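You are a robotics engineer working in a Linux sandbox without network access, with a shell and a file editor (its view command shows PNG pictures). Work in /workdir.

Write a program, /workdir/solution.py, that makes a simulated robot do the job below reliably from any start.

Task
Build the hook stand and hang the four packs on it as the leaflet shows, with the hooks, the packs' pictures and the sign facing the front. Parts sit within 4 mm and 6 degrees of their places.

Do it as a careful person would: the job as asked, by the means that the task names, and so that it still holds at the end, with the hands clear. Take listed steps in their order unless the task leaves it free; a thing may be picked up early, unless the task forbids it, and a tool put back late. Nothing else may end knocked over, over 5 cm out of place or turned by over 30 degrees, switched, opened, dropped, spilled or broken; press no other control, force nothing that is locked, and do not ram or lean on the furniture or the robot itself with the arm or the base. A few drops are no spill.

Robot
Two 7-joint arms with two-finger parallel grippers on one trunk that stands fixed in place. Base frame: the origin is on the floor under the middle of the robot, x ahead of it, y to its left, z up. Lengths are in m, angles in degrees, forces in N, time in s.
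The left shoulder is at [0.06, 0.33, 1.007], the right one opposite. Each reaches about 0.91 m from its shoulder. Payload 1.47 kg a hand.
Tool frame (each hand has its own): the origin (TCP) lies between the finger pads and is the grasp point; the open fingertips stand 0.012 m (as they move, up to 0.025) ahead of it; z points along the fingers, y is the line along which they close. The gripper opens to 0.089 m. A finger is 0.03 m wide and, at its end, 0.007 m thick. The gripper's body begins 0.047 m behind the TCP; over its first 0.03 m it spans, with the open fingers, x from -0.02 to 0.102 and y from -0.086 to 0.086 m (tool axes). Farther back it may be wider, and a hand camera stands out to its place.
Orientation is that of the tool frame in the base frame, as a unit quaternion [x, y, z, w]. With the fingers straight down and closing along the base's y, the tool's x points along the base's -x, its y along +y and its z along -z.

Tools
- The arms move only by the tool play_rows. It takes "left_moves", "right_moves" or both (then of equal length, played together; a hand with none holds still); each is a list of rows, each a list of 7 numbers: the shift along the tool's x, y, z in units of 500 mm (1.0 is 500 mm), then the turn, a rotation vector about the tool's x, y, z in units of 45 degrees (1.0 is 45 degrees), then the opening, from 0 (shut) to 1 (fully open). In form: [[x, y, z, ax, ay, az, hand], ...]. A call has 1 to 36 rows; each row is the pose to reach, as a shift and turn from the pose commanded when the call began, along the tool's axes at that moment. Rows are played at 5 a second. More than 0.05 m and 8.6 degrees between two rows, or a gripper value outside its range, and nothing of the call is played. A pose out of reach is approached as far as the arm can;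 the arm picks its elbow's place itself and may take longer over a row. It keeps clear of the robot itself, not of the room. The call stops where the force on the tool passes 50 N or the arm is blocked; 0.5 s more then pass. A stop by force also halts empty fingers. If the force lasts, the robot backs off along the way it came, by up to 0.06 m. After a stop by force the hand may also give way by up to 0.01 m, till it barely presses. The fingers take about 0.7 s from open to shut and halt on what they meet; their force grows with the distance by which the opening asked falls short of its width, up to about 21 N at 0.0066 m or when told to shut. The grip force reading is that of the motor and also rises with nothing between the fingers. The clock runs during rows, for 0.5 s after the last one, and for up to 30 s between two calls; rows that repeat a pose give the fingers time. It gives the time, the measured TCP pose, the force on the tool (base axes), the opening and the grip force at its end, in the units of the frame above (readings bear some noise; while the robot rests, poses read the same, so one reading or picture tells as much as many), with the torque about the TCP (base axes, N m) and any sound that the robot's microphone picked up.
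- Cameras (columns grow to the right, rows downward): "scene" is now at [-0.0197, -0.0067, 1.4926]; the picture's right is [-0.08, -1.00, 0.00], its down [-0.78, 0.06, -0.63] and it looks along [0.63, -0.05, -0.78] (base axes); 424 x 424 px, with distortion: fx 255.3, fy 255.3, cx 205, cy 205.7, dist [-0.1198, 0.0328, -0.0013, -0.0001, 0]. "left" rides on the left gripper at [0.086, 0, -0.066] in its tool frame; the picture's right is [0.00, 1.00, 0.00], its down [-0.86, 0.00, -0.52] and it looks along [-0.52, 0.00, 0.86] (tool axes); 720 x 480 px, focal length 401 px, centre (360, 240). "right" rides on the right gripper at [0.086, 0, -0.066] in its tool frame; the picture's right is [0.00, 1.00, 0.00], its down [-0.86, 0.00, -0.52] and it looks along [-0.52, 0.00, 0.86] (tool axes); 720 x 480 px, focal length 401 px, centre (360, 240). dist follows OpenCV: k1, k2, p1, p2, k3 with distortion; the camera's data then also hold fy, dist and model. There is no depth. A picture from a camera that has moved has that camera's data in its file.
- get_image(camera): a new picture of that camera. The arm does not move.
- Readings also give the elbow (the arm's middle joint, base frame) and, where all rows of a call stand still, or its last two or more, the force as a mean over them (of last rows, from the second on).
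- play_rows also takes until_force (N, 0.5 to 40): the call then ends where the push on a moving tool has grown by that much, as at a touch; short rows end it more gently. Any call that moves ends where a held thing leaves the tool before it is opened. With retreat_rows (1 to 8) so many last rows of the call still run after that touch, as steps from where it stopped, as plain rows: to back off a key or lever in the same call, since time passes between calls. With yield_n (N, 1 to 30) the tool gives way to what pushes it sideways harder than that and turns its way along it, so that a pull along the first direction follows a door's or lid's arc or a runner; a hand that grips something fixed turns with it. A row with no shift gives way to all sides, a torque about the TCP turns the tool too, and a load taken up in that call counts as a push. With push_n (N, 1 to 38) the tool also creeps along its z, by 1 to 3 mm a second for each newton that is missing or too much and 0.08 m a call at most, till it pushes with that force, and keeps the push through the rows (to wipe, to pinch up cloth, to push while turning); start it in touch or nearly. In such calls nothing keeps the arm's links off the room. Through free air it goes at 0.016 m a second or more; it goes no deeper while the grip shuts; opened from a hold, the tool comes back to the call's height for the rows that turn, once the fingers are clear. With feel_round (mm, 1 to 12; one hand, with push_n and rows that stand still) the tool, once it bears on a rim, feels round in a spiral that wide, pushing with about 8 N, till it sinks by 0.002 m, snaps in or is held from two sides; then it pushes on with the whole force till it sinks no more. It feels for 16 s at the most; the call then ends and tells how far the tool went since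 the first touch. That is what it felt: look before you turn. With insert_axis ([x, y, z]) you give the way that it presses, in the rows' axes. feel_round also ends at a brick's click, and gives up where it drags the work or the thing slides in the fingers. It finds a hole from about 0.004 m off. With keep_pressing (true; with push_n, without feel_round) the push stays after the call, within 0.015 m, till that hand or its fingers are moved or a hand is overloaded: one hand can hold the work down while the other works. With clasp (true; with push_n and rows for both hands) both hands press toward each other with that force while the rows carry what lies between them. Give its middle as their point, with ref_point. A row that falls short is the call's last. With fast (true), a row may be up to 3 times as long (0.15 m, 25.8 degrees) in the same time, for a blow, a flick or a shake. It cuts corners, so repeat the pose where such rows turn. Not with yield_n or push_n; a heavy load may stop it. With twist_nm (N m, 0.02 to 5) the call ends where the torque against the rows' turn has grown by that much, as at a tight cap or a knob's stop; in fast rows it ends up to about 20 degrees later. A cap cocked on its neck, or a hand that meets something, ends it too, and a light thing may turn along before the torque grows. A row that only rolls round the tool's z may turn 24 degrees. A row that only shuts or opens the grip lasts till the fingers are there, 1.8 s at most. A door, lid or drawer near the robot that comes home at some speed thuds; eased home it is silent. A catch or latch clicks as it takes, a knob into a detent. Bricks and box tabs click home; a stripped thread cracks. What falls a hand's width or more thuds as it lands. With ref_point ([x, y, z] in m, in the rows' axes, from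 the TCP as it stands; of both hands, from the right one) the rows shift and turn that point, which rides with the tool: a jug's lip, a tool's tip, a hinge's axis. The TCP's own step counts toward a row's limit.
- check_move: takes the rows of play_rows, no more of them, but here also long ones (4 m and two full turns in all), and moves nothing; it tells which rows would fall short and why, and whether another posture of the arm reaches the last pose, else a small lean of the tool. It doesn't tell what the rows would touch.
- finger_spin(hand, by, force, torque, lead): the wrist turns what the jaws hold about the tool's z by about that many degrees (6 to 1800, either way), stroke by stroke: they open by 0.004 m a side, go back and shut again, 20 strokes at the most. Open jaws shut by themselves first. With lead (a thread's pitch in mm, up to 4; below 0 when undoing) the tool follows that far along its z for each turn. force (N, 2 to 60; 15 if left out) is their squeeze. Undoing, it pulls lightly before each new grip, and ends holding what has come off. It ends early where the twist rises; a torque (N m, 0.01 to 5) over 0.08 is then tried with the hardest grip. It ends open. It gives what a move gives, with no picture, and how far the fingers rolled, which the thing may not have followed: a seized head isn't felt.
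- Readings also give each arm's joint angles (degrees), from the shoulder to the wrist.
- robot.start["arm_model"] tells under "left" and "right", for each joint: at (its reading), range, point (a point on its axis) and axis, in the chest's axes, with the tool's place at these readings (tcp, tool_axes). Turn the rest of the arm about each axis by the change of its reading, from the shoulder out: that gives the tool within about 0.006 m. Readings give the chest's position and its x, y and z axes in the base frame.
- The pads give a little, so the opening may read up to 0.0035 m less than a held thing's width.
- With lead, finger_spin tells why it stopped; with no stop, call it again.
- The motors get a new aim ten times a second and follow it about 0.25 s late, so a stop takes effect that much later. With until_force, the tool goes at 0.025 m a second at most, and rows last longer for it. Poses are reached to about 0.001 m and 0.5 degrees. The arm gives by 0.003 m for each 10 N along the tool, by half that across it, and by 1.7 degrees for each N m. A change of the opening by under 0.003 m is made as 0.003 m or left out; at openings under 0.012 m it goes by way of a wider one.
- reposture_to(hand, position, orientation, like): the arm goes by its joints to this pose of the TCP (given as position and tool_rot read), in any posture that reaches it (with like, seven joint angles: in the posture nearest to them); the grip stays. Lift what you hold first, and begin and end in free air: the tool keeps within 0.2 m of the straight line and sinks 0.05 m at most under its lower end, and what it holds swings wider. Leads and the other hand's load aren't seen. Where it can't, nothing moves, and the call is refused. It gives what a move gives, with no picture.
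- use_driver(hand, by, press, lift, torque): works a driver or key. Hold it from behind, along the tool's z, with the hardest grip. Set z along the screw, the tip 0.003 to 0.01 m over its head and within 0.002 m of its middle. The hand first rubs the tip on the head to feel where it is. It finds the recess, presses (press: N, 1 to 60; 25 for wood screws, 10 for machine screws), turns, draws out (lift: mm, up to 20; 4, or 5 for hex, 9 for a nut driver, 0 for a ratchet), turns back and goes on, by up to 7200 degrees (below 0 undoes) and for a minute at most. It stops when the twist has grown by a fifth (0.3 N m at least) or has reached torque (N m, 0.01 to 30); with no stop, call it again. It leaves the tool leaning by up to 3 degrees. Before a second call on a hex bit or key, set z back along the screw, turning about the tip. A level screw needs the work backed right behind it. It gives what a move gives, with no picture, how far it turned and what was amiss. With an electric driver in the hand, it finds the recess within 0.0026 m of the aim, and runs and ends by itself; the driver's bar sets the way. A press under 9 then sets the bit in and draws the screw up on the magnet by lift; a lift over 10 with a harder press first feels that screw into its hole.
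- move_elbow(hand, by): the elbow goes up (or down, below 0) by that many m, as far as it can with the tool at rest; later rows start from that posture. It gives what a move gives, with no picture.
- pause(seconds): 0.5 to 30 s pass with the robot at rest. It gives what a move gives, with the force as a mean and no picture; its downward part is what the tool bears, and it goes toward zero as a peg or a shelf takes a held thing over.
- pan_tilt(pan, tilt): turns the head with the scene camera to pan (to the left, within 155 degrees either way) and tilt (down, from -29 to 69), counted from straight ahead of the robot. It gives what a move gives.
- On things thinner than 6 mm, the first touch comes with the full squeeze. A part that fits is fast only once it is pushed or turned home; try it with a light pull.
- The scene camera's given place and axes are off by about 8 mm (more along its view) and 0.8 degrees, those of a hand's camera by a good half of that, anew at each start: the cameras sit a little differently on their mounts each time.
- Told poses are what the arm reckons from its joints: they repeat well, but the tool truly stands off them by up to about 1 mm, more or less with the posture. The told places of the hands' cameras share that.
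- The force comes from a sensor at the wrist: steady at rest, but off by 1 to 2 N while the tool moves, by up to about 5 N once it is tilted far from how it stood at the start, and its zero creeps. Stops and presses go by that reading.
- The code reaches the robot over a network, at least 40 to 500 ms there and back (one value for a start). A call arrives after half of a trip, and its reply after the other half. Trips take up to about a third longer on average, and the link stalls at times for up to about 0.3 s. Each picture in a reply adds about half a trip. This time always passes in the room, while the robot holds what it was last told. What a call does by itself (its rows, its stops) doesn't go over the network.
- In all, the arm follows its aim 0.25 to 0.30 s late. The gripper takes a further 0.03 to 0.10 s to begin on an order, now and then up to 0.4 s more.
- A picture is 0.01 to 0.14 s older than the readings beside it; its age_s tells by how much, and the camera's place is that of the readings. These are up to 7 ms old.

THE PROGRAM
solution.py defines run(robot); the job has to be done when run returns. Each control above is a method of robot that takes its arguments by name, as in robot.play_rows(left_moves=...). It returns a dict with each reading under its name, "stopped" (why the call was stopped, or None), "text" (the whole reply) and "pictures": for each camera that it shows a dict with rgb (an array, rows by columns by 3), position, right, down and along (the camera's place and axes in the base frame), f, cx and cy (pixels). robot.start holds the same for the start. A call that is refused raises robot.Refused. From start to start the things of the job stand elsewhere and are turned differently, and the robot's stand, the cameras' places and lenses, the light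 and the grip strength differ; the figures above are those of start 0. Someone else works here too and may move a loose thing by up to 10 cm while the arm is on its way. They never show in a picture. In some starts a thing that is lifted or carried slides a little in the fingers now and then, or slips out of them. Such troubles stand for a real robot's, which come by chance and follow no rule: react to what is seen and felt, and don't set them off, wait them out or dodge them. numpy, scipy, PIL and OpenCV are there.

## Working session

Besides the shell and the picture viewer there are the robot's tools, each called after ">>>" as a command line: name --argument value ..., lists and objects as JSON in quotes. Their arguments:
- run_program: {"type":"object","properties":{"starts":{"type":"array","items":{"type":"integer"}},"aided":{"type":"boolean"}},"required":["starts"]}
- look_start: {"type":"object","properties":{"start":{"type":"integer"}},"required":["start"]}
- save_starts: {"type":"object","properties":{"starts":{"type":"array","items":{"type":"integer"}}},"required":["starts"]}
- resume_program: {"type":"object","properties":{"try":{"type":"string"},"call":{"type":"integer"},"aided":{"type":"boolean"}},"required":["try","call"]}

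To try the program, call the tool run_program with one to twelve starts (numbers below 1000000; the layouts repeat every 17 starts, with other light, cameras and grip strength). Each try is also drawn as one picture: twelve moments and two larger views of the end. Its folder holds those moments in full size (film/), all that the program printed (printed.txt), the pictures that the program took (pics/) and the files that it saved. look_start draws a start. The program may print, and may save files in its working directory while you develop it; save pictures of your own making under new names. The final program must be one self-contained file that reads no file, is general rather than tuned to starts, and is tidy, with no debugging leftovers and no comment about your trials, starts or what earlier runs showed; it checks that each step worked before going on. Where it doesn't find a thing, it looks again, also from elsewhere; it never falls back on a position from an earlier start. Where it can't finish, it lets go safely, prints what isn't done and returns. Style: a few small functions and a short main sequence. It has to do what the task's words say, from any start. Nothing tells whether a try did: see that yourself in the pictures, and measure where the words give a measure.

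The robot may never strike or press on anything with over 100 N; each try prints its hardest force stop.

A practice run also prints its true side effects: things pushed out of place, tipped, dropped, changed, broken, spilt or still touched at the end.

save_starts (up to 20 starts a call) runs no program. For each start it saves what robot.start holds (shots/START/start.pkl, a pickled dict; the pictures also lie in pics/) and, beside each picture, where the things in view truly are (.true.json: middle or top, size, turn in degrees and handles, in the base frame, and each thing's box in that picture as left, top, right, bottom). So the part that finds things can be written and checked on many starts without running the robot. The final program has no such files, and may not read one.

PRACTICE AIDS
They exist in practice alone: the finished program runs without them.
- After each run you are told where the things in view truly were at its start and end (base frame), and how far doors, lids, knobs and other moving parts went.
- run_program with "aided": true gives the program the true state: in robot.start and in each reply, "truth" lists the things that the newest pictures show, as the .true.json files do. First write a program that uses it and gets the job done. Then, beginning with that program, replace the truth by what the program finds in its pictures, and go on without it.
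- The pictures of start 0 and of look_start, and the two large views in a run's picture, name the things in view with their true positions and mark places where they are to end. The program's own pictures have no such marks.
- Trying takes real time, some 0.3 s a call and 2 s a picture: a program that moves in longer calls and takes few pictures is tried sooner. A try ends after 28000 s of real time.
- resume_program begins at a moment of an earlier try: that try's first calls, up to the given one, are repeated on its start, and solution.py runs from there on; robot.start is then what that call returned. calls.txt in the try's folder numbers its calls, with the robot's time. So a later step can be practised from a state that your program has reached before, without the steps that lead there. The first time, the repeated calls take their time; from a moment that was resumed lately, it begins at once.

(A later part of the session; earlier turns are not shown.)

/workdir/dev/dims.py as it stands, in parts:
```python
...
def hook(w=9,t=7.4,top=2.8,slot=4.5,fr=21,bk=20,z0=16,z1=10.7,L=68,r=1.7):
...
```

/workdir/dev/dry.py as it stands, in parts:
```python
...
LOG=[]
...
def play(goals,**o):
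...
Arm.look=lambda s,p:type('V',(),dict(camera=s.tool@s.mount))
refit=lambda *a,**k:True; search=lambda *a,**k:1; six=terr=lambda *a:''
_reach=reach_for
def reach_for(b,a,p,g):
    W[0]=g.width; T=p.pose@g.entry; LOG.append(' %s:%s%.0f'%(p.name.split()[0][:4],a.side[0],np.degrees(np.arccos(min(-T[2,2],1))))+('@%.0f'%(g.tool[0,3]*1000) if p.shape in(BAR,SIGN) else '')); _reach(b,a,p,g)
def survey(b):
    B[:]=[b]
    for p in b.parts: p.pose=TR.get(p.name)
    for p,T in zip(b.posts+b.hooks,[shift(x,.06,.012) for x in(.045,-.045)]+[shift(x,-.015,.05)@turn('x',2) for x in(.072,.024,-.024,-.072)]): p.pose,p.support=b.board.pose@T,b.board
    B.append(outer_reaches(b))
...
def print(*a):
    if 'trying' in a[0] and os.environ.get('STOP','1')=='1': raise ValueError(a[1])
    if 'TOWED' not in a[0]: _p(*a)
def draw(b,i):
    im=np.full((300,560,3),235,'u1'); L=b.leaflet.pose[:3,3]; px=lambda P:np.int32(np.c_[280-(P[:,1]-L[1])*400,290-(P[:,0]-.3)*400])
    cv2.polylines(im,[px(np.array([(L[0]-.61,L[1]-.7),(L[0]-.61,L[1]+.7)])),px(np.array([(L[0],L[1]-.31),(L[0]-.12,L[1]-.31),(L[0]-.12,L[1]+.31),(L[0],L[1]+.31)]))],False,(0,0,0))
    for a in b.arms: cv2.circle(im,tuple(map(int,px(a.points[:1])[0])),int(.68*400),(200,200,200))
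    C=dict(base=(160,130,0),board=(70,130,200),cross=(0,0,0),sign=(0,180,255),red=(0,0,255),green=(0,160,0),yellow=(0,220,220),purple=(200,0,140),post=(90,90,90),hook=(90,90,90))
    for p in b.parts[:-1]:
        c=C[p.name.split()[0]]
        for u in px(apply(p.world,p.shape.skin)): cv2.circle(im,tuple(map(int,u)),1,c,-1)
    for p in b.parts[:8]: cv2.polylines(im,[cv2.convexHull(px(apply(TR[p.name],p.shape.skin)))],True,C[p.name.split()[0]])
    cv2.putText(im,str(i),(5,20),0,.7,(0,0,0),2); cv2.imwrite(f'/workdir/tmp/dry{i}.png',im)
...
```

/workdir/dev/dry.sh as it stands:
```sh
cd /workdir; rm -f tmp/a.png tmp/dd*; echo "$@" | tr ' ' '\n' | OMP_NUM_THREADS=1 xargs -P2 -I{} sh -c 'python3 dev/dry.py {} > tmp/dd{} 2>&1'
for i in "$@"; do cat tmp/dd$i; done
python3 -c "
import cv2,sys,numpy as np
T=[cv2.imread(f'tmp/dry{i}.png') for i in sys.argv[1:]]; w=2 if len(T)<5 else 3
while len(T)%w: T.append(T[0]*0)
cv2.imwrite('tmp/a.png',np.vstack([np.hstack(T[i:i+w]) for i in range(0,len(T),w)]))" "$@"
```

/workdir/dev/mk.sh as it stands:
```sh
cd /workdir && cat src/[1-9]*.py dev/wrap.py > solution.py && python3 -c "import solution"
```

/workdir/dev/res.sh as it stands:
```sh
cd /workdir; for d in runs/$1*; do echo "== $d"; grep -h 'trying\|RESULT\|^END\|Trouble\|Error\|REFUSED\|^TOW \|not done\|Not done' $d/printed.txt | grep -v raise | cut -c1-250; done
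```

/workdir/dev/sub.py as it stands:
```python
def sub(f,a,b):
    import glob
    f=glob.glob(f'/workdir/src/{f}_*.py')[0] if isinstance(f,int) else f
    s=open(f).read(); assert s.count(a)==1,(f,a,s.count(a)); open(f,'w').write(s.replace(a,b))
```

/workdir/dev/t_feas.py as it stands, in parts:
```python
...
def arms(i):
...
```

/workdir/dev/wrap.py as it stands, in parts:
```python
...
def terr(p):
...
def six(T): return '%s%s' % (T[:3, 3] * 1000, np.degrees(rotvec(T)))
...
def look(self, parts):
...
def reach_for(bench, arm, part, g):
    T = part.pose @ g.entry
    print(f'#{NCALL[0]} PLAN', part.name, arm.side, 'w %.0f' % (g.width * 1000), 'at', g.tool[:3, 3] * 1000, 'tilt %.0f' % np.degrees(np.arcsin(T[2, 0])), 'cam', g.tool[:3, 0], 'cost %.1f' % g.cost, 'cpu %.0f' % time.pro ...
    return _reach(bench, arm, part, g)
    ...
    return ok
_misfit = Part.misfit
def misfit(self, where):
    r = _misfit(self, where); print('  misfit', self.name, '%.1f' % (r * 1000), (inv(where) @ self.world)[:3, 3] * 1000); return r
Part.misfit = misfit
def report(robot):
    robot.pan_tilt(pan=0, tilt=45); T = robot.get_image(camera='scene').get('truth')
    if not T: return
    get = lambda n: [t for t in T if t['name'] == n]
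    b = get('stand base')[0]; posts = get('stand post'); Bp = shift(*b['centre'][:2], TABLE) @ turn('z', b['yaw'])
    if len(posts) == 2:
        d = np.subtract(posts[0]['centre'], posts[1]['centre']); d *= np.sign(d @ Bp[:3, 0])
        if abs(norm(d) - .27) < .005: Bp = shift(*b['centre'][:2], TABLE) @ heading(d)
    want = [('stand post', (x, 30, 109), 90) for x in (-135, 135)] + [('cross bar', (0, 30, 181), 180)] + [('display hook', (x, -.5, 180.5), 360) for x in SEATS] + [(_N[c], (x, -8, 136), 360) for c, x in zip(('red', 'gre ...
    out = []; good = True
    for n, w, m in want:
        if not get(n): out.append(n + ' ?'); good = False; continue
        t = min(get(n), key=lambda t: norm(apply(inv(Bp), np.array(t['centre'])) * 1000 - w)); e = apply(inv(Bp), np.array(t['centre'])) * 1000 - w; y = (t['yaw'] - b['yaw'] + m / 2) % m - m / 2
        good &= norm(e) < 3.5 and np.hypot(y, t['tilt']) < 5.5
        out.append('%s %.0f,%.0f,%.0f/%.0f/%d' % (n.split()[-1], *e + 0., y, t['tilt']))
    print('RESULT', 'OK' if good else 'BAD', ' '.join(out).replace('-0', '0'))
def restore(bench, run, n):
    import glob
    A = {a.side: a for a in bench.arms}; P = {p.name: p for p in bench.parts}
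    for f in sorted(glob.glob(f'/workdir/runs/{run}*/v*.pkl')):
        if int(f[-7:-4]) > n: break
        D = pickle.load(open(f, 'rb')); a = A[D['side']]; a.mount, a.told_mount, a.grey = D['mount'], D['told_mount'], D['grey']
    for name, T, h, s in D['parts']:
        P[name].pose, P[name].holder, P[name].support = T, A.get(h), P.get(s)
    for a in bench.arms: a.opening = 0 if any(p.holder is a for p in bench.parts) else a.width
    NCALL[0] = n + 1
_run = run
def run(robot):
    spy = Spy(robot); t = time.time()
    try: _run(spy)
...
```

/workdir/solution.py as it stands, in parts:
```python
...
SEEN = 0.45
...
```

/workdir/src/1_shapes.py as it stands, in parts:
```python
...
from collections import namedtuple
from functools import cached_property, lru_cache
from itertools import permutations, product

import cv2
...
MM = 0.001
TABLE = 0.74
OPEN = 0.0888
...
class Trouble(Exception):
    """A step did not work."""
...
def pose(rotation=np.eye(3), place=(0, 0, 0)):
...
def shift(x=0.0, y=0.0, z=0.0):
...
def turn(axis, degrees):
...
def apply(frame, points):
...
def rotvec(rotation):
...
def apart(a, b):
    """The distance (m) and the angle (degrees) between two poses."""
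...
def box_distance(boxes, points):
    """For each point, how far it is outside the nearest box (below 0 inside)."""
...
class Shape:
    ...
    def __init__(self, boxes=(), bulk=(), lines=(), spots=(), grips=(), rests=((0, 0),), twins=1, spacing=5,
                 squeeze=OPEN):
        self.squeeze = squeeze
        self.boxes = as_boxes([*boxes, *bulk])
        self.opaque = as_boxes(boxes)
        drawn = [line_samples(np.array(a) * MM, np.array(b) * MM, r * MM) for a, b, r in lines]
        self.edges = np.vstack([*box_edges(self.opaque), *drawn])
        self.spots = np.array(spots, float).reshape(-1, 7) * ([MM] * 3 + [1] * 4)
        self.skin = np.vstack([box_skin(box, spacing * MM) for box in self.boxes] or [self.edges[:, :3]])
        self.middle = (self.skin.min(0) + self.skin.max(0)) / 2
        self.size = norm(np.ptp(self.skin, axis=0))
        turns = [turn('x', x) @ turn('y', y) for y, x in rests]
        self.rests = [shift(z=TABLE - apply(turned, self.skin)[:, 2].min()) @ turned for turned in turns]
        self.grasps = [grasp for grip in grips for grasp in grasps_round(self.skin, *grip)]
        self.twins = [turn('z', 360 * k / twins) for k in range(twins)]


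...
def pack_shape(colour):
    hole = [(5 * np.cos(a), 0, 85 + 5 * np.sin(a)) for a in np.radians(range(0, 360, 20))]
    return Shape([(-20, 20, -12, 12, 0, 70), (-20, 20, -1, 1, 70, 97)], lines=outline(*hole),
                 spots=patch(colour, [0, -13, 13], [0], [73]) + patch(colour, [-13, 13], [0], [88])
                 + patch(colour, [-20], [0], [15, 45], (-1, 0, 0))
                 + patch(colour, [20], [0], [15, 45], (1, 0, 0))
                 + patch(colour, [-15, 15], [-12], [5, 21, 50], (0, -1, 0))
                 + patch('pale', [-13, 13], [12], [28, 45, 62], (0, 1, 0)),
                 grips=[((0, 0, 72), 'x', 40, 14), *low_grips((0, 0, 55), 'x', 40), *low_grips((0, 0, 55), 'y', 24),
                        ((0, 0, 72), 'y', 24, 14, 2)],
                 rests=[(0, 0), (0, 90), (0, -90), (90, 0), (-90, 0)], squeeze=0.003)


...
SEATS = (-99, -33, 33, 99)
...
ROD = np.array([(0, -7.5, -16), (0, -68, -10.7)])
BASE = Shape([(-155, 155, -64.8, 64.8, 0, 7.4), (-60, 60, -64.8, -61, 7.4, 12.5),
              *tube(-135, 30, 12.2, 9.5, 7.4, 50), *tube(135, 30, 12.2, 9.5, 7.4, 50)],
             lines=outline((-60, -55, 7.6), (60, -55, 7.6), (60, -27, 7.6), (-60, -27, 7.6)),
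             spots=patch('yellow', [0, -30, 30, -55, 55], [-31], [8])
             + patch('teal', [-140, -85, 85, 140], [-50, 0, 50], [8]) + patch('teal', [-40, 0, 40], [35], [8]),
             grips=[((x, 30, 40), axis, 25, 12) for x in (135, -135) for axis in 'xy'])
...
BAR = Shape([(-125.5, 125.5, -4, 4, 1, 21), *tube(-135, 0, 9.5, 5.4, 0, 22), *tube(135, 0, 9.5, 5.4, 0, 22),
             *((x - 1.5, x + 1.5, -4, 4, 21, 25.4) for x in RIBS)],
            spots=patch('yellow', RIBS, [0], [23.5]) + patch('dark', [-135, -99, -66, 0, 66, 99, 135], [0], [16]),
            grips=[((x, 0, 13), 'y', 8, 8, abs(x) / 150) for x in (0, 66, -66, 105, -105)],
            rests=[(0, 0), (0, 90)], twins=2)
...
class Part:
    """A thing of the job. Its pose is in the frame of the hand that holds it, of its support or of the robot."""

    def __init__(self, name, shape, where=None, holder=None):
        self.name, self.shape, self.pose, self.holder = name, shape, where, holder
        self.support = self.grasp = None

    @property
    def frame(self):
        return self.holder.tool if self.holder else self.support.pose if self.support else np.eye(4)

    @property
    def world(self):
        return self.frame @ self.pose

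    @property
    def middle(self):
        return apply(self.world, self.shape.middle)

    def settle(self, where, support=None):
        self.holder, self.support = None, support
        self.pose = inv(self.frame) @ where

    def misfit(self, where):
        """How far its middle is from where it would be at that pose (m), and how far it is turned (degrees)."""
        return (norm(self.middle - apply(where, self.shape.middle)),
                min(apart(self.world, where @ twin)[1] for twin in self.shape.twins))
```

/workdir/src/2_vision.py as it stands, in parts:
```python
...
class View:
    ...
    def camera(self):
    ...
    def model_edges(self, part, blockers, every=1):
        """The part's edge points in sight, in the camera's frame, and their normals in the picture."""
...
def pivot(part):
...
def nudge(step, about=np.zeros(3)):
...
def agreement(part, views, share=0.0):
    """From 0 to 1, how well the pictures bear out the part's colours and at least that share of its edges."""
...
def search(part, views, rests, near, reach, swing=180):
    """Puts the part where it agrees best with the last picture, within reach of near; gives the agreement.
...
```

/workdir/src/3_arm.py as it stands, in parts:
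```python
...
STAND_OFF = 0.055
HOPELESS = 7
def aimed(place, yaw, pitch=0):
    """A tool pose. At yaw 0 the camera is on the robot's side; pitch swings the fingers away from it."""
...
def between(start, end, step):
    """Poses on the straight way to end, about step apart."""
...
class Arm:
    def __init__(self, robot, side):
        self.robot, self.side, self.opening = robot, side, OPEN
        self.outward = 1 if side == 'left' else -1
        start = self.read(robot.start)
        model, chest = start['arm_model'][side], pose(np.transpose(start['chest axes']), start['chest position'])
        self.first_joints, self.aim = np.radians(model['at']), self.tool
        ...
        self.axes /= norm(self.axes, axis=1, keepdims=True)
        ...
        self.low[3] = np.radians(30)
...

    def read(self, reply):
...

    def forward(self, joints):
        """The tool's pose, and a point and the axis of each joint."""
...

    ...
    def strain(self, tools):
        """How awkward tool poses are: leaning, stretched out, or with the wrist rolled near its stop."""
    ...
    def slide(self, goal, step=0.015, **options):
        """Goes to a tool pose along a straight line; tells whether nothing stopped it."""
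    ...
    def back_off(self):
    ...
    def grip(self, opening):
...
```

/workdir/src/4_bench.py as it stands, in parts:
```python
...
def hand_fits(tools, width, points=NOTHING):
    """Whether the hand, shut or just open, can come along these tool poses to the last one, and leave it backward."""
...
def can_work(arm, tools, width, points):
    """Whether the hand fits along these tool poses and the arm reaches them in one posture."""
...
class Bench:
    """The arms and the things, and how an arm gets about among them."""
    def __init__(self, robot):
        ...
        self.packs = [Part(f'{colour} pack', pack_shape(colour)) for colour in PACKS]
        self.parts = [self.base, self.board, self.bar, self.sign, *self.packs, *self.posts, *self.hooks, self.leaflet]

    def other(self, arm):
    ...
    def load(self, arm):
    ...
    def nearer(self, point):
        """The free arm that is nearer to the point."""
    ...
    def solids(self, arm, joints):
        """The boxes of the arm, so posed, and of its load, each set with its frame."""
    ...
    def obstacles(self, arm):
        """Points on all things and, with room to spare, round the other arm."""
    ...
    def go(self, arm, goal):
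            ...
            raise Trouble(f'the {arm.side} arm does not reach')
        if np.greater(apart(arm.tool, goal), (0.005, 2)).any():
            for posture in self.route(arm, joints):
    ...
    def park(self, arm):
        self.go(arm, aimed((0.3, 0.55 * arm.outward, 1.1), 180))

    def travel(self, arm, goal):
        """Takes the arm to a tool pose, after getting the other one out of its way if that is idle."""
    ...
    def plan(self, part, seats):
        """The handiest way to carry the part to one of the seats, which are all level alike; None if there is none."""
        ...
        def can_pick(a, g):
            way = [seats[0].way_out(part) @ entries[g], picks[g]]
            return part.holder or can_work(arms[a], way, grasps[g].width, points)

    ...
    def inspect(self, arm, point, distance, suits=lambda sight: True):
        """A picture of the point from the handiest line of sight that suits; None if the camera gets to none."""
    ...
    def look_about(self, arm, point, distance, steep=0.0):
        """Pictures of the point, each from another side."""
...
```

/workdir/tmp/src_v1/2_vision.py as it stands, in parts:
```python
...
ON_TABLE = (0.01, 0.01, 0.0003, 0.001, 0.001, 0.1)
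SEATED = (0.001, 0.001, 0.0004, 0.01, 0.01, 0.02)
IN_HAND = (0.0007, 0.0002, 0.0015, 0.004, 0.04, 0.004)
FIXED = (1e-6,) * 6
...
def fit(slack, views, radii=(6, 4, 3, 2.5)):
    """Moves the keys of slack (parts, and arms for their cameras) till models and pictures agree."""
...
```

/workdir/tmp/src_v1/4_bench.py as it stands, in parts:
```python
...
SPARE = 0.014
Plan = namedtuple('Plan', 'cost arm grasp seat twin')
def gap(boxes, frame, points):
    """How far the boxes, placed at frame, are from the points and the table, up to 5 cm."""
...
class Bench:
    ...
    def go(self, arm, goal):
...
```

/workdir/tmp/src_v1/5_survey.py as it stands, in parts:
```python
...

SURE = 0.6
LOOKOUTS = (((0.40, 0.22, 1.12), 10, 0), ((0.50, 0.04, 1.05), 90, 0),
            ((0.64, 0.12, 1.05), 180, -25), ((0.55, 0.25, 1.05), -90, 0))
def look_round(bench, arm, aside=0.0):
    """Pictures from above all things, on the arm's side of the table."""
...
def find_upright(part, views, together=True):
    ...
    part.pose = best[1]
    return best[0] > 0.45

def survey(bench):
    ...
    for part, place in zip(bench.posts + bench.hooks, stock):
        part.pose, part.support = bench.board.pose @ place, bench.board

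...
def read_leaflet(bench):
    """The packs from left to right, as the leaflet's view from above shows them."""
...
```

```bash
cd /workdir && cat > src/6_skills.py <<'E'


# ---------------------------------------------------------------- taking and putting

class Seat:
    """Where a part goes. where() gives the pose in which to let go of it, from its supports as last seen.

    out: the way till it is free of them. raised: how much higher it travels along that way.
    press: how far to push it down beyond. sag: how it settles once let go. All in mm and degrees.
    """

    def __init__(self, where, out, supports=(), hover=25, raised=0, press=2, sag=0, cost=0):
        self.where, self.supports, self.sag, self.cost = where, supports, turn('x', sag), cost
        self.axis, self.raised, self.pressed = np.array(out) / norm(out), shift(z=raised * MM), shift(z=-press * MM)
        self.depth, self.hover = norm(out) * MM, (norm(out) + hover) * MM

    def at(self, out):
        return self.raised @ self.where() @ shift(*self.axis * out)

    def holds(self, part, within):
        return not part.holder and np.less(part.misfit(self.where() @ self.sag), (within, 2000 * within)).all()


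def on_table(where, cost=0):
    return Seat(lambda: where, (0, 0, 15), press=1.5, cost=cost)


def has_hold(arm, grasp):
    return -0.002 < arm.width - grasp.width < 0.003


def reach_for(bench, arm, part, grasp):
    """Shuts the fingers on the part, after a look at whether it is still there."""
    arm.grip(grasp.width + SPARE)
    bench.travel(arm, part.world @ grasp.entry @ shift(z=-STAND_OFF))
    if not refit(part, [arm.look(bench.parts)]):
        raise Trouble(f'the {part.name} is not where it was')
    arm.slide(part.world @ grasp.entry @ shift(z=0.01 - STAND_OFF))
    if arm.slide(part.world @ grasp.entry, until_force=5):
        arm.grip(grasp.width - part.shape.squeeze)
    if not has_hold(arm, grasp):
        arm.grip(grasp.width + SPARE)
        arm.back_off()
        raise Trouble(f'the fingers did not get hold of the {part.name}')


def take(bench, arm, part, grasp):
    reach_for(bench, arm, part, grasp)
    lift, off = part.freed @ inv(part.world), inv(arm.tool) @ part.world @ grasp.entry
    part.pose = shift(off[0, 3], 0, off[2, 3]) @ turn('y', np.degrees(rotvec(off)[1])) @ inv(grasp.tool)
    part.holder, part.grasp, part.support = arm, grasp, None
    arm.slide(lift @ arm.aim, until_force=10)
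    check_hold(part)


def check_hold(part):
    if not has_hold(part.holder, part.grasp):
        raise Trouble(f'the {part.name} has slipped out of the fingers')


def side_view(bench, part, seat):
    """A picture of the held part and the stand by the other hand's camera, in a list; empty if there is none."""
    closing = part.holder.tool[:3, 1]
    view = bench.inspect(bench.other(part.holder), apply(seat.at(seat.depth), part.shape.middle), 0.34,
                         lambda sight: abs(sight @ closing) > 0.5)
    if view:
        fit({view: SWAYING, **{known: FIXED for known in bench.parts if bench.base in (known, known.support)}}, [view])
    return [view] if view else []


def line_up(bench, part, seat, helped):
    """Sees where the seat is and how the part sits in the fingers, with the other hand's camera if helped."""
    view = part.holder.look(bench.parts)
    check_hold(part)
    for support in seat.supports:
        if not refit(support, [view]) and support is bench.base and len(view.model_edges(support, view.parts)[0]) > 80:
            raise Trouble('the base is not where it was')
    if (helped or not track(part, [view])) and not track(part, side_view(bench, part, seat) or [view]):
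        raise Trouble(f'the {part.name} has slid too far in the fingers')


def let_go(arm, part, support=None, sag=np.eye(4)):
    part.settle(part.world @ sag, support)
    arm.grip(arm.width + 0.011)
    arm.back_off()


def insert(bench, part, seat, twin):
    """Lines the part up by sight and eases it home; where it catches, it is drawn back and tried a little aside."""
    def tool(where, aside=(0, 0)):
        return where @ shift(*aside) @ twin @ inv(part.pose)

    arm = part.holder
    for count, aside in enumerate(0.8 * MM * np.array([(0, 0), (0, 0), (0, 1), (0, -1), (1, 0), (-1, 0)])):
        helped = count > 0 or part.shape.size > 0.25
        for out in (0.004, 0.002):
            line_up(bench, part, seat, helped)
            arm.slide(tool(seat.at(seat.depth + out), aside), until_force=8)
        home = tool(seat.at(0), aside)
        play({arm: between(arm.aim, home, 0.003) + between(home, tool(seat.pressed @ seat.where(), aside), 0.003)},
             until_force=5)
        check_hold(part)
        track(part, helped and side_view(bench, part, seat) or [arm.look(bench.parts)])
        if part.misfit(seat.where())[0] < 0.004:
            return
        arm.slide(tool(seat.at(seat.depth + 0.01)), until_force=10)
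    raise Trouble(f'the {part.name} does not go home')


def carry(bench, part, plan):
    """Takes the part, unless it is held already, puts it on the plan's seat and sees where it came to rest."""
    _, arm, grasp, seat, twin = plan
    if not part.holder:
        for post in (post for post in bench.posts if post in seat.supports):
            refit(post, list(islice(bench.look_about(arm, apply(post.world, np.array([0, 0, 0.19])), 0.17), 2)))
        take(bench, arm, part, grasp)
    bench.travel(arm, seat.at(seat.hover) @ twin @ inv(part.pose))
    if seat.supports:
        insert(bench, part, seat, twin)
    else:
        if part.shape.size < 0.25:
            track(part, [arm.look(bench.parts)])
        arm.slide(seat.pressed @ seat.where() @ twin @ inv(part.pose), step=0.003, until_force=4)
        check_hold(part)
    let_go(arm, part, bench.base if seat.supports else None, seat.sag)
    if not seat.supports:
        part.settle(seat.where() @ twin)
    if not refit(part, [arm.look(bench.parts)]):
        locate(bench, part)


def free_places(bench, part, rest, keep_out):
    """Poses in which the part can rest clear of all else on the table, and how clear."""
    points = np.vstack([bench.skins(part, bench.leaflet), *keep_out])[:, :2]
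    taken = cKDTree(np.unique(np.round(points / 0.008), axis=0) * 0.008)
    middle = bench.leaflet.pose[:2, 3] - apply(rest, part.shape.middle)[:2]
    places = np.array([shift(*middle + spot) @ turn('z', yaw) @ rest for yaw in range(0, 360, 30)
                       for spot in product(np.arange(-0.58, -0.19, 0.025), np.arange(-0.64, 0.65, 0.04))])
    skin = part.shape.skin[::1 + len(part.shape.skin) // 100]
    skins = skin @ places[:, :3, :3].transpose(0, 2, 1) + places[:, None, :3, 3]
    clear = taken.query(skins[..., :2])[0].min(1) * bench.on_table(skins).all(1)
    return places[clear > 0.04], clear[clear > 0.04]


def relay(bench, part, seat, keep_out=()):
    """A plan to set the part down on the table where one grasp takes it on to its seat."""
    points, home, hover = bench.skins(part), seat.at(0), seat.at(seat.hover)
    for rest in part.shape.rests:
        grasps = [grasp for grasp in part.shape.grasps if hand_fits([rest @ grasp.entry], grasp.width)]
        plans = sorted((Plan(grasp.cost + arm.strain(home @ twin @ grasp.tool), arm, grasp, seat, twin)
                        for arm, grasp, twin in product(bench.arms, grasps, part.shape.twins)), key=itemgetter(0))
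        onward = list(islice((plan for plan in plans if plan.cost < HOPELESS and can_work(
            plan.arm, [hover, home] @ plan.twin @ plan.grasp.tool, plan.grasp.width - 0.004, points)), 60))
        places, clear = free_places(bench, part, rest, keep_out)
        if onward and len(places):
            costs = np.min([plan.cost + plan.arm.strain(places @ plan.grasp.entry) for plan in onward], 0)
            costs += norm(places[:, :3, 3] - part.middle, axis=1) + 8 * np.maximum(0.09 - clear, 0)
            seats = [on_table(places[k], costs[k] - costs.min()) for k in np.argsort(costs)[:500]]
            if plan := bench.plan(part, seats):
                return plan
    raise Trouble(f'no grasp takes the {part.name} toward its place')


def recover(bench, part):
    """Takes stock after a trouble: the part may have been dropped, and it or the base may have been moved."""
    arm = part.holder
    if arm and not has_hold(arm, part.grasp):
        part.settle(part.world)
        arm.back_off()
    elif arm:
        bench.park(bench.other(arm))
        bench.park(arm)
    for thing in dict.fromkeys((part.support or bench.base, part)):
        if not thing.holder:
            locate(bench, thing)


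def persist(bench, part, attempt):
    """Repeats attempt(count) till it tells of success."""
    troubled = False
    for count in range(8):
        try:
            if troubled:
                recover(bench, part)
            if attempt(count):
                return
            troubled = False
        except Trouble as trouble:
            print(f'Trying again: {trouble}.')
            troubled = True
    raise Trouble(f'the {part.name} could not be put in its place')


def place(bench, part, seat):
    def attempt(count):
        within = min(3 + count, 6) * MM
        if not part.holder and part.misfit(seat.at(0))[0] < 0.035:
            part.settle(part.world, bench.base)
        if not seat.holds(part, within):
            direct = not (part.holder and count % 3 == 2) and bench.plan(part, [seat])
            carry(bench, part, direct or relay(bench, part, seat))
        return seat.holds(part, within)

    persist(bench, part, attempt)
E
cat > src/7_stand.py <<'E'


# ---------------------------------------------------------------- bringing the base within reach

def heading(direction):
    return turn('z', np.degrees(np.arctan2(direction[1], direction[0])))


def towed(start, x, goal):
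    """The base's poses while its socket at x is drawn straight to the goal and its other end trails."""
    socket, tail = np.array([x, 0.03, 0]), np.array([-x, 0, 0])
    way = [start]
    for point in np.linspace(apply(start, socket), (*goal[:2], TABLE), 9)[1:]:
        way.append(shift(*point) @ heading(point - apply(way[-1], tail)) @ heading(socket - tail).T @ shift(*-socket))
    return way


def outer_reaches(bench):
    """For the stand's outer posts, hooks and packs: the arm that brings each, and its choice of tool poses."""
    kinds = ((bench.posts[0], 135, 30, 60), (bench.hooks[0], 99, 30, 220), (bench.packs[0], 99, -40, 90))
    return [(bench.nearer(part.middle), shift(side * x * MM, y * MM, z * MM)
             @ [grasp.tool for grasp in part.shape.grasps if not grasp.cost])
            for part, x, y, z in kinds for side in (1, -1)]


def remoteness(reaches, where):
    """How hard it is to build on the base there, or a little farther off."""
    return sum(arm.strain(shift(x=0.02) @ where @ tools).min() ** 2 for arm, tools in reaches)


def tow_grasp(bench, x, way, points):
    options = [(arm.strain(way[0] @ grasp.tool) + arm.strain(way[-1] @ grasp.tool), arm, grasp)
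               for arm, grasp in product(bench.arms, BASE.grasps)
               if grasp.tool[0, 3] * x > 0 and grasp.tool[2, 2] < -0.6 and not grasp.cost]
    for _, arm, grasp in sorted(options, key=itemgetter(0))[:12]:
        if all(can_work(arm, way[::step] @ grasp.tool, grasp.width, points) for step in (2, -2)):
            return arm, grasp
    return None


def tow_plans(start):
    """Ways to walk the base to other places by one socket after the other; each leg is a socket's x and a way."""
    for back, aside, yaw, x in product(np.arange(0, 0.26, 0.03), np.arange(-0.12, 0.13, 0.04),
                                       (0, 20, -20, 40, -40), (0.135, -0.135)):
        goal = shift(-back, aside) @ start @ turn('z', yaw)
        first, second = apply(goal, np.array([(x, 0.03, 0), (-x, 0.03, 0)]))
        halfway = (first + apply(start, np.array([x, 0.03, 0]))) / 2
        for targets in ([first], [first, second], [halfway, second, first]):
            legs = []
            for socket, target in zip((x, -x, x), targets):
                legs.append((socket, towed(legs[-1][1][-1] if legs else start, socket, target)))
            yield legs


def in_the_way(part, legs, margin):
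    points = apply(part.pose, part.shape.skin[::5]) * (1, 1, 0) + (0, 0, TABLE)
    gaps = [box_distance(BASE.boxes[:1], apply(inv(where), points)).min() for _, way in legs for where in way[::2]]
    return min(gaps) < min(0.02, gaps[0] - 0.003) or gaps[-1] < margin


def plan_towing(bench):
    """The legs that bring the base within reach with least ado, and the things to be set aside for them."""
    reaches = outer_reaches(bench)
    best = remoteness(reaches, bench.base.pose) - 0.3, [], []
    plans = [(remoteness(reaches, legs[-1][1][-1]) + sum(0.15 + apart(way[0], way[-1])[0] for _, way in legs), legs)
             for legs in (tow_plans(bench.base.pose) if best[0] > 0.2 else ())]
    for cost, legs in sorted(plans, key=itemgetter(0)):
        if cost >= best[0]:
            break
        if bench.on_table(apply(legs[-1][1][-1], BASE.skin)).all() and not in_the_way(bench.board, legs, 0.03):
            things = [part for part in (bench.sign, bench.bar, *bench.packs) if in_the_way(part, legs, 0.04)]
            points = bench.skins(bench.base, *things)
            if cost + 0.4 * len(things) < best[0] and all(tow_grasp(bench, *leg, points) for leg in legs):
                best = cost + 0.4 * len(things), legs, things
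    return best[1:]


def tow(bench, x, goal):
    base = bench.base
    hold = tow_grasp(bench, x, towed(base.pose, x, goal), bench.skins(base))
    if not hold:
        raise Trouble('no hand gets at the socket')
    arm, grasp = hold
    reach_for(bench, arm, base, grasp)
    held = inv(base.pose) @ arm.aim
    way = towed(base.pose, x, goal) @ held
    play({arm: [tool for a, b in zip(way, way[1:]) for tool in between(a, b, 0.01)][:36]}, until_force=25)
    reached = arm.tool @ inv(held)
    base.pose = shift(*reached[:2, 3], TABLE) @ heading(reached[:3, 0])
    let_go(arm, base)
    locate(bench, base)


def set_aside(bench, part, legs):
    swept = [apply(where, BASE.skin) for _, way in legs for where in way[::2]]

    def attempt(_):
        if part.holder or in_the_way(part, legs, 0.03):
            carry(bench, part, relay(bench, part, on_table(legs[-1][1][-1] @ shift(0, 0.03, 0.2)), swept))
        return not in_the_way(part, legs, 0.03)

    persist(bench, part, attempt)


def bring_base(bench):
    """Draws the base nearer if the arms could not build on it where it is."""
    def attempt(count):
        legs, things = plan_towing(bench)
        for part in things:
            set_aside(bench, part, legs)
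        for x, way in legs:
            tow(bench, x, apply(way[-1], np.array([x, 0.03, 0])))
        return not legs or count > 2

    persist(bench, bench.base, attempt)


# ---------------------------------------------------------------- the job

def in_socket(bench, x):
    return Seat(lambda: bench.base.pose @ shift(x, 0.03, 0.008), (0, 0, 42), [bench.base])


def on_pins(bench, height):
    def where():
        a, b = sorted((apply(post.pose, np.array([0, 0, 0.2])) for post in bench.posts), key=itemgetter(0))
        return bench.base.pose @ shift(*(a + b)[:2] / 2, height * MM) @ heading(b - a)
    return Seat(where, (0, 0, 210 - height), bench.posts, hover=35)


def on_bar(bench, x):
    def where():
        bar = max(bench.bar.pose @ BAR.twins, key=lambda bar: bar[0, 0])
        return bench.base.pose @ shift(*apply(bar, np.array([x, 0, 21]) * MM)) @ heading(bar[:3, 0])
    return Seat(where, (0, 0, 20), [bench.base, bench.bar], sag=2.7)


def on_hook(bench, hook):
    def where():
        x, _, z = apply(hook.pose, ROD.mean(0) * MM)
        return bench.base.pose @ shift(x, -0.007, z - 0.089)
    return Seat(where, (0, -33, 1.3), [bench.base, hook], raised=3.5, press=0.5)


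def build(bench, parts, seats):
    """One step of the leaflet: each part to its seat, the handiest first."""
    todo = dict(zip(parts, seats))
    while todo:
        plans = {part: bench.plan(part, [seat]) for part, seat in todo.items()}
        part = min(plans, key=lambda part: plans[part].cost if plans[part] else np.inf)
        place(bench, part, todo.pop(part))
        bench.todo.remove(part)


def stand_clear(bench):
    """Sets down whatever is still held and takes the hands away."""
    for arm in sorted(bench.arms, key=lambda arm: not bench.load(arm)):
        for part in bench.load(arm):
            with suppress(Trouble):
                carry(bench, part, relay(bench, part, on_table(part.world)))
    for arm in bench.arms:
        with suppress(Trouble):
            bench.park(arm)


def run(robot):
    bench = Bench(robot)
    try:
        survey(bench)
        packs = read_leaflet(bench)
        bring_base(bench)
        build(bench, bench.posts, [in_socket(bench, x) for x in (0.135, -0.135)])
        build(bench, [bench.bar], [on_pins(bench, 168)])
        build(bench, bench.hooks, [on_bar(bench, x) for x in SEATS])
        build(bench, packs, [on_hook(bench, hook) for hook in bench.hooks])
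        build(bench, [bench.sign], [on_pins(bench, 190)])
    except (Trouble, robot.Refused) as trouble:
        print(f'Stopped: {trouble}. Not done: {", ".join(part.name for part in bench.todo)}.')
    stand_clear(bench)
E
cat >> src/5_survey.py <<'E'


def refit(part, views):
    """Brings the pose of a part at rest up to date; tells whether the pictures show it there."""
    before = part.pose
    for radii in ((6, 4, 3, 2.5), (16, 10, 6, 4, 3)) if views else ():
        fit({part: SEATED if part.support else ON_TABLE}, views, radii)
        if agreement(part, views) > SEEN:
            return True
        part.pose = before
    return False


def track(part, views):
    """Brings the pose of a held part, which may have slid down or turned, up to date; tells whether it is seen."""
    before, down = part.pose, -part.holder.tool[2, :3] * (1, 0, 1)
    slides = [nudge(np.r_[down * way, 0, np.radians(angle), 0], pivot(part)) @ before
              for way, angle in product((0, 0.003, 0.006, 0.009), (0, 3, -3, 6, -6, 10, -10))]
    seen = best_fit(part, views, IN_HAND, slides) > SEEN
    part.pose = part.pose if seen else before
    return seen


def look_closely(bench, part, starts):
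    """Whether two near pictures show the part about at one of the poses."""
    views = list(islice(bench.look_about(bench.nearer(part.middle), part.middle, 0.15 + 0.6 * part.shape.size), 2))
    slack = FALLEN if len(part.shape.rests) > 1 else ON_TABLE
    return bool(views) and best_fit(part, views, slack, starts, 0.25) > SEEN


def wide_views(bench, near):
    """Pictures of the table round a place and then of all of it, each with how far from there to search."""
    arm = bench.nearer(near)
    for view in islice(bench.look_about(arm, np.array([*near[:2], TABLE]), 0.42, 0.8), 2):
        yield view, 0.3
    for arm, aside in product((arm, bench.other(arm)), (0, 0.2)):
        yield from ((view, 1.0) for view in look_round(bench, arm, aside))


def locate(bench, part):
    """Finds the part again: where it was or just below, else nearby, else anywhere on the table."""
    before, near = (part.world, part.support), part.middle
    bench.nearer(near).grip(OPEN)
    height = apply(part.world, part.shape.skin)[:, 2].min() - TABLE
    if look_closely(bench, part, [shift(z=-fall) @ part.pose for fall in np.arange(0, np.clip(height, MM, 0.08), 0.003)]):
        return
    part.settle(before[0])
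    for view, reach in wide_views(bench, near):
        if search(part, [view], part.shape.rests, near, reach) > 0.35:
            sight = view.camera[:3, 3] - part.middle
            lifts = (0, 0.004, 0.008, 0.012) if len(part.shape.rests) > 1 else (0,)
            if look_closely(bench, part, [shift(*sight * lift / sight[2]) @ part.pose for lift in lifts]):
                return
    part.settle(*before)
    raise Trouble(f'the {part.name} is not to be seen')
E
cat > tmp/e.py <<'E'
import sys; sys.path.insert(0,'dev')
from sub import sub
sub(1,"from functools import","from contextlib import suppress\nfrom functools import")
sub(1,"from itertools import permutations, product\n","from itertools import islice, permutations, product\nfrom operator import itemgetter\n")
sub(1,"squeeze=OPEN):\n        self.squeeze = squeeze","squeeze=OPEN, hangs=False):\n        self.squeeze, self.hangs = squeeze, hangs")
sub(1,"squeeze=0.003)","squeeze=0.003, hangs=True)")
sub(1,"    def settle(",'''    @property
    def freed(self):
        """Its pose once it is taken off what bears it."""
        return self.world @ shift(0, -0.06, 0.006) if self.support and self.shape.hangs else shift(z=0.05) @ self.world

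    def settle(''')
sub(4,'''            way = [seats[0].way_out(part) @ entries[g], picks[g]]
            return part.holder or can_work(arms[a], way, grasps[g].width, points)''','''            return part.holder or can_work(arms[a], [part.freed @ entries[g], picks[g]], grasps[g].width, points)''')
sub(4,"        self.parts = [self.base, self.board, self.bar, self.sign, *self.packs, *self.posts, *self.hooks, self.leaflet]",
"        self.todo = [*self.posts, self.bar, *self.hooks, *self.packs, self.sign]\n        self.parts = [self.base, self.board, *self.todo, self.leaflet]")
sub(5,"SURE = 0.6\n","SEEN, SURE = 0.45, 0.6\n")
sub(5,"return best[0] > 0.45","return best[0] > SEEN")
sub(5,"part.pose, part.support = bench.board.pose @ place, bench.board","part.pose, part.support = place, bench.board")
# wrap
f='dev/wrap.py'
sub(f,"T = part.pose @ g.entry","T = part.world @ g.entry")
sub(f,"""'%.1f' % (r * 1000), (inv""","""'%.1f %.1fdeg' % (r[0] * 1000, r[1]), (inv""")
sub(f,"r = _misfit(self, where); print(","r = _misfit(self, where)\n    if r[0] < .035: print(")
sub(f,"[:3, 3] * 1000); return r","[:3, 3] * 1000)\n    return r")
sub(f,"_misfit = Part.misfit",'''_track = track
def track(p, views):
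    o = p.world; ok = _track(p, views)
    print(f'  v{views[-1].n} track', p.name + '*' * (views[0].arm is not p.holder), 'moved', six(inv(o) @ p.world), 'agree %.2f' % agreement(p, views), terr(p), '' if ok else 'UNSEEN', six(views[0].mount) if views[0].arm is not p.holder else '')
    return ok
_locate = locate
def locate(b, p):
    o = p.world; print(f'#{NCALL[0]} LOCATE', p.name); _locate(b, p); print(f'  #{NCALL[0]} located, moved', six(inv(o) @ p.world), terr(p))
_best_fit = best_fit
def best_fit(p, views, slack, starts, share=0):
    r = _best_fit(p, views, slack, starts, share)
    if share and NCALL[0] > 32: print(f'  v{views[-1].n} best', p.name, len(views), '%.2f' % r, p.middle * 1000, terr(p), 'cpu %.0f' % time.process_time())
    return r
_plan_towing = plan_towing
def plan_towing(b):
    legs, things = _plan_towing(b)
    print('TOW %.2f' % remoteness(outer_reaches(b), b.base.pose), [(x, *np.rint(way[-1][:2, 3] * 1000).tolist(), round(np.degrees(np.arctan2(way[-1][1, 0], way[-1][0, 0])))) for x, way in legs], [p.name for p in things])
    return legs, things
_misfit = Part.misfit''')
sub(f,"    for a in bench.arms: a.opening = 0 if any(p.holder is a for p in bench.parts) else a.width\n","""    for a in bench.arms:
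        a.opening = a.width
        for p in bench.load(a):
            p.grasp = min(p.shape.grasps, key=lambda g: norm(g.tool @ p.pose - np.eye(4))); a.opening = max(0, p.grasp.width - p.shape.squeeze)
""")
sub(f,"good &= norm(e) < 3.5 and np.hypot(y, t['tilt']) < 5.5","good &= norm(e) < 4 and np.hypot(y, t['tilt']) < 6")
f='dev/dry.py'
sub(f,"refit=lambda *a,**k:True;","refit=track=locate=lambda *a,**k:True; fit=lambda *a:0;")
sub(f,"T=p.pose@g.entry","T=p.world@g.entry")
sub(f,"p.pose,p.support=b.board.pose@T,b.board","p.pose,p.support=T,b.board")
sub(f,"'trying' in a[0]","'rying' in a[0]")
sub(f,"raise ValueError(a[1])","raise ValueError(a[0])")
sub(f,"for p in b.parts[:8]:","for p in [p for p in b.parts[:-1] if p.name in TR]:")
sub(f,"def survey(b):",'''_sv=side_view
def side_view(*a):
    r=_sv(*a); LOG.append('s' if r else 'NOSIDE'); return r
_pt=plan_towing
def plan_towing(b):
    l,t=_pt(b); LOG.append(' TOW%.1f'%remoteness(outer_reaches(b),b.base.pose)); return l,t
def survey(b):''')
sub('dev/res.sh',"trying","rying")
E
python3 tmp/e.py && sh dev/mk.sh && time sh dev/dry.sh 0 1 2 3 4 5 6 7 8
```

```text
0  TOW149.4 sign:r0@-0..... cros:r0@-0...... yell:r0...... gree:r0... base:r20.. base:r50... base:l0.... TOW0.7 post:l10.... post:l20.... cros:r0@-0.........sss hook:l2.... hook:l10..... hook:l10...... hook:l20...... yell:r0.... gree:r0..... red:r0.... purp:r0........ sign:r0@-0......sss.. 61s remote 0.719
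1  TOW50.2 cros:l0@-66..... base:l0... TOW0.5 post:l10...... post:l20........ cros:l10@-3....sss hook:l2....... hook:l2..... hook:l10...... hook:l20..... red:l10.... purp:r20..... yell:r20..... gree:r20...... sign:l10@-1........sss.. 51s remote 0.471
2  TOW99.0 cros:r0@-0..... base:l10.. base:r0.. TOW0.4 post:l20..... post:l20.... cros:r10@-3......sss hook:l10..... hook:l10...... hook:l10...... hook:l10..... yell:r0...... purp:r0...... gree:r20...... red:r20........... sign:r10@1......sss.. 45s remote 0.424
3  TOW50.9 sign:l0@-0.... cros:l0@-0...... base:l0. TOW0.2 post:l30.... post:l30........ cros:l0@-0....sss hook:l10..... hook:l10.... hook:l20..... hook:l20.... red:r0.. FAIL ValueError('Stopped: Trying again: the right arm has no clear way.. Not done: red pack, yellow pack, green pack, purple pack, sign.') 66s remote 0.241
4  TOW123.5 cros:r0@-0..... base:l10.. base:r10.... base:l0... TOW0.3 post:l0..... post:l20.... cros:r0@-0......sss hook:l2.... hook:l2..... hook:l10...... hook:r10....... red:r0..... yell:r0...... gree:r0...... purp:r10.......... sign:r0@-0......ssNOSIDE.. 67s remote 0.291
5  TOW147.7 sign:r0@-0..... cros:r0@-0...... base:r20... base:r20. TOW0.7 base:l0.. TOW0.1 post:l20.... post:l30........ cros:r0@-0......sss hook:l2..... hook:l10..... hook:l2...... hook:l2..... yell:r10.... gree:r0..... red:r10.... purp:r20... purp:r0.......... sign:r0@-0.....ssNOSIDE.. 79s remote 0.113
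6  TOW50.0 cros:r0@-0..... base:l10... TOW0.4 post:l0.... post:l20... cros:r0@-0.....NOSIDENOSIDENOSIDE hook:l2..... hook:l2..... hook:l10...... hook:r10....... yell:r0...... gree:r0...... red:r0..... purp:r0.......... sign:r0@-0.......ssNOSIDE.. 61s remote 0.418
7  TOW148.1 sign:r0@-0..... cros:r0@-0... base:l50....... base:r0... TOW0.0 post:l0..... post:l10..... cros:r0@-0.......sss hook:l2..... hook:l2...... hook:l2...... hook:l10...... yell:r0..... gree:r0...... purp:r10...... red:r10........... sign:r0@-0....sss.. 56s remote 0.031
8  TOW147.9 sign:l10@1..... cros:r10@-3....... base:l10... base:l10. base:l0. TOW0.5 post:l0.... post:l10.... cros:r10@-3......sss hook:l2..... hook:l2.... hook:l2.... hook:l2.... red:r0.... yell:l0...... gree:l20...... purp:r10... purp:l0........... sign:l10@1....sss.. 136s remote 0.523
real	6m9.068s
user	10m28.745s
sys	0m4.901s
```

```bash
cd /workdir && cat > tmp/e.py <<'E'
import sys; sys.path.insert(0,'dev')
from sub import sub
sub(6,'''    closing = part.holder.tool[:3, 1]
    view = bench.inspect(bench.other(part.holder), apply(seat.at(seat.depth), part.shape.middle), 0.34,
                         lambda sight: abs(sight @ closing) > 0.5)
''','''    arm, closing = bench.other(part.holder), part.holder.tool[:3, 1]
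    view = None if arm.is_at(arm.rest) else arm.look(bench.parts)
    for distance in (0.34, 0.42, 0.5):
        view = view or bench.inspect(arm, apply(seat.at(seat.depth), part.shape.middle), distance,
                                     lambda sight: abs(sight @ closing) > 0.5)
''')
sub(4,"if np.greater(apart(arm.tool, goal), (0.005, 2)).any():","if not arm.is_at(goal):")
sub(4,"self.go(arm, aimed((0.3, 0.55 * arm.outward, 1.1), 180))","self.go(arm, arm.rest)")
sub(3,"        start = self.read(robot.start)","        self.rest = aimed((0.3, 0.55 * self.outward, 1.1), 180)\n        start = self.read(robot.start)")
sub(3,"    def forward(","    def is_at(self, goal):\n        return np.less(apart(self.tool, goal), (0.005, 2)).all()\n\n    def forward(")
sub('dev/dry.py',"def survey(b):",'''_route=Bench.route
def route(b,a,q):
    try: return _route(b,a,q)
    except Trouble:
        P=b.obstacles(a); _p('NOWAY',np.degrees(a.joints),np.degrees(q),a.tool[:3,3]*1000,a.forward(q)[0][:3,3]*1000,[[round(gap(*s,P)*1000) for s in b.solids(a,j)] for j in (a.joints,q)]); raise
Bench.route=route
def survey(b):''')
E
python3 tmp/e.py; sh dev/dry.sh 3 6
```

```text
NOWAY [ 12.   2.   0. 131.   0.  47.  40.] [26. 51. -0. 50.  0. 78.  1.] [ 491. -237.  872.] [681. -32. 909.] [[25, 50, 50, 27], [18, 50, 50, 16]]
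3  TOW50.9 sign:l0@-0.... cros:l0@-0...... base:l0. TOW0.2 post:l30.... post:l30........ cros:l0@-0....sss hook:l10..... hook:l10.... hook:l20..... hook:l20.... red:r0.. FAIL ValueError('Stopped: Trying again: the right arm has no clear way.. Not done: red pack, yellow pack, green pack, purple pack, sign.') 74s remote 0.241
6  TOW50.0 cros:r0@-0..... base:l10... TOW0.4 post:l0.... post:l20... cros:r0@-0......sss hook:l2..... hook:l2..... hook:l10...... hook:r10....... yell:r0...... gree:r0...... red:r0..... purp:r0.......... sign:r0@-0.......sss.. 56s remote 0.418
```

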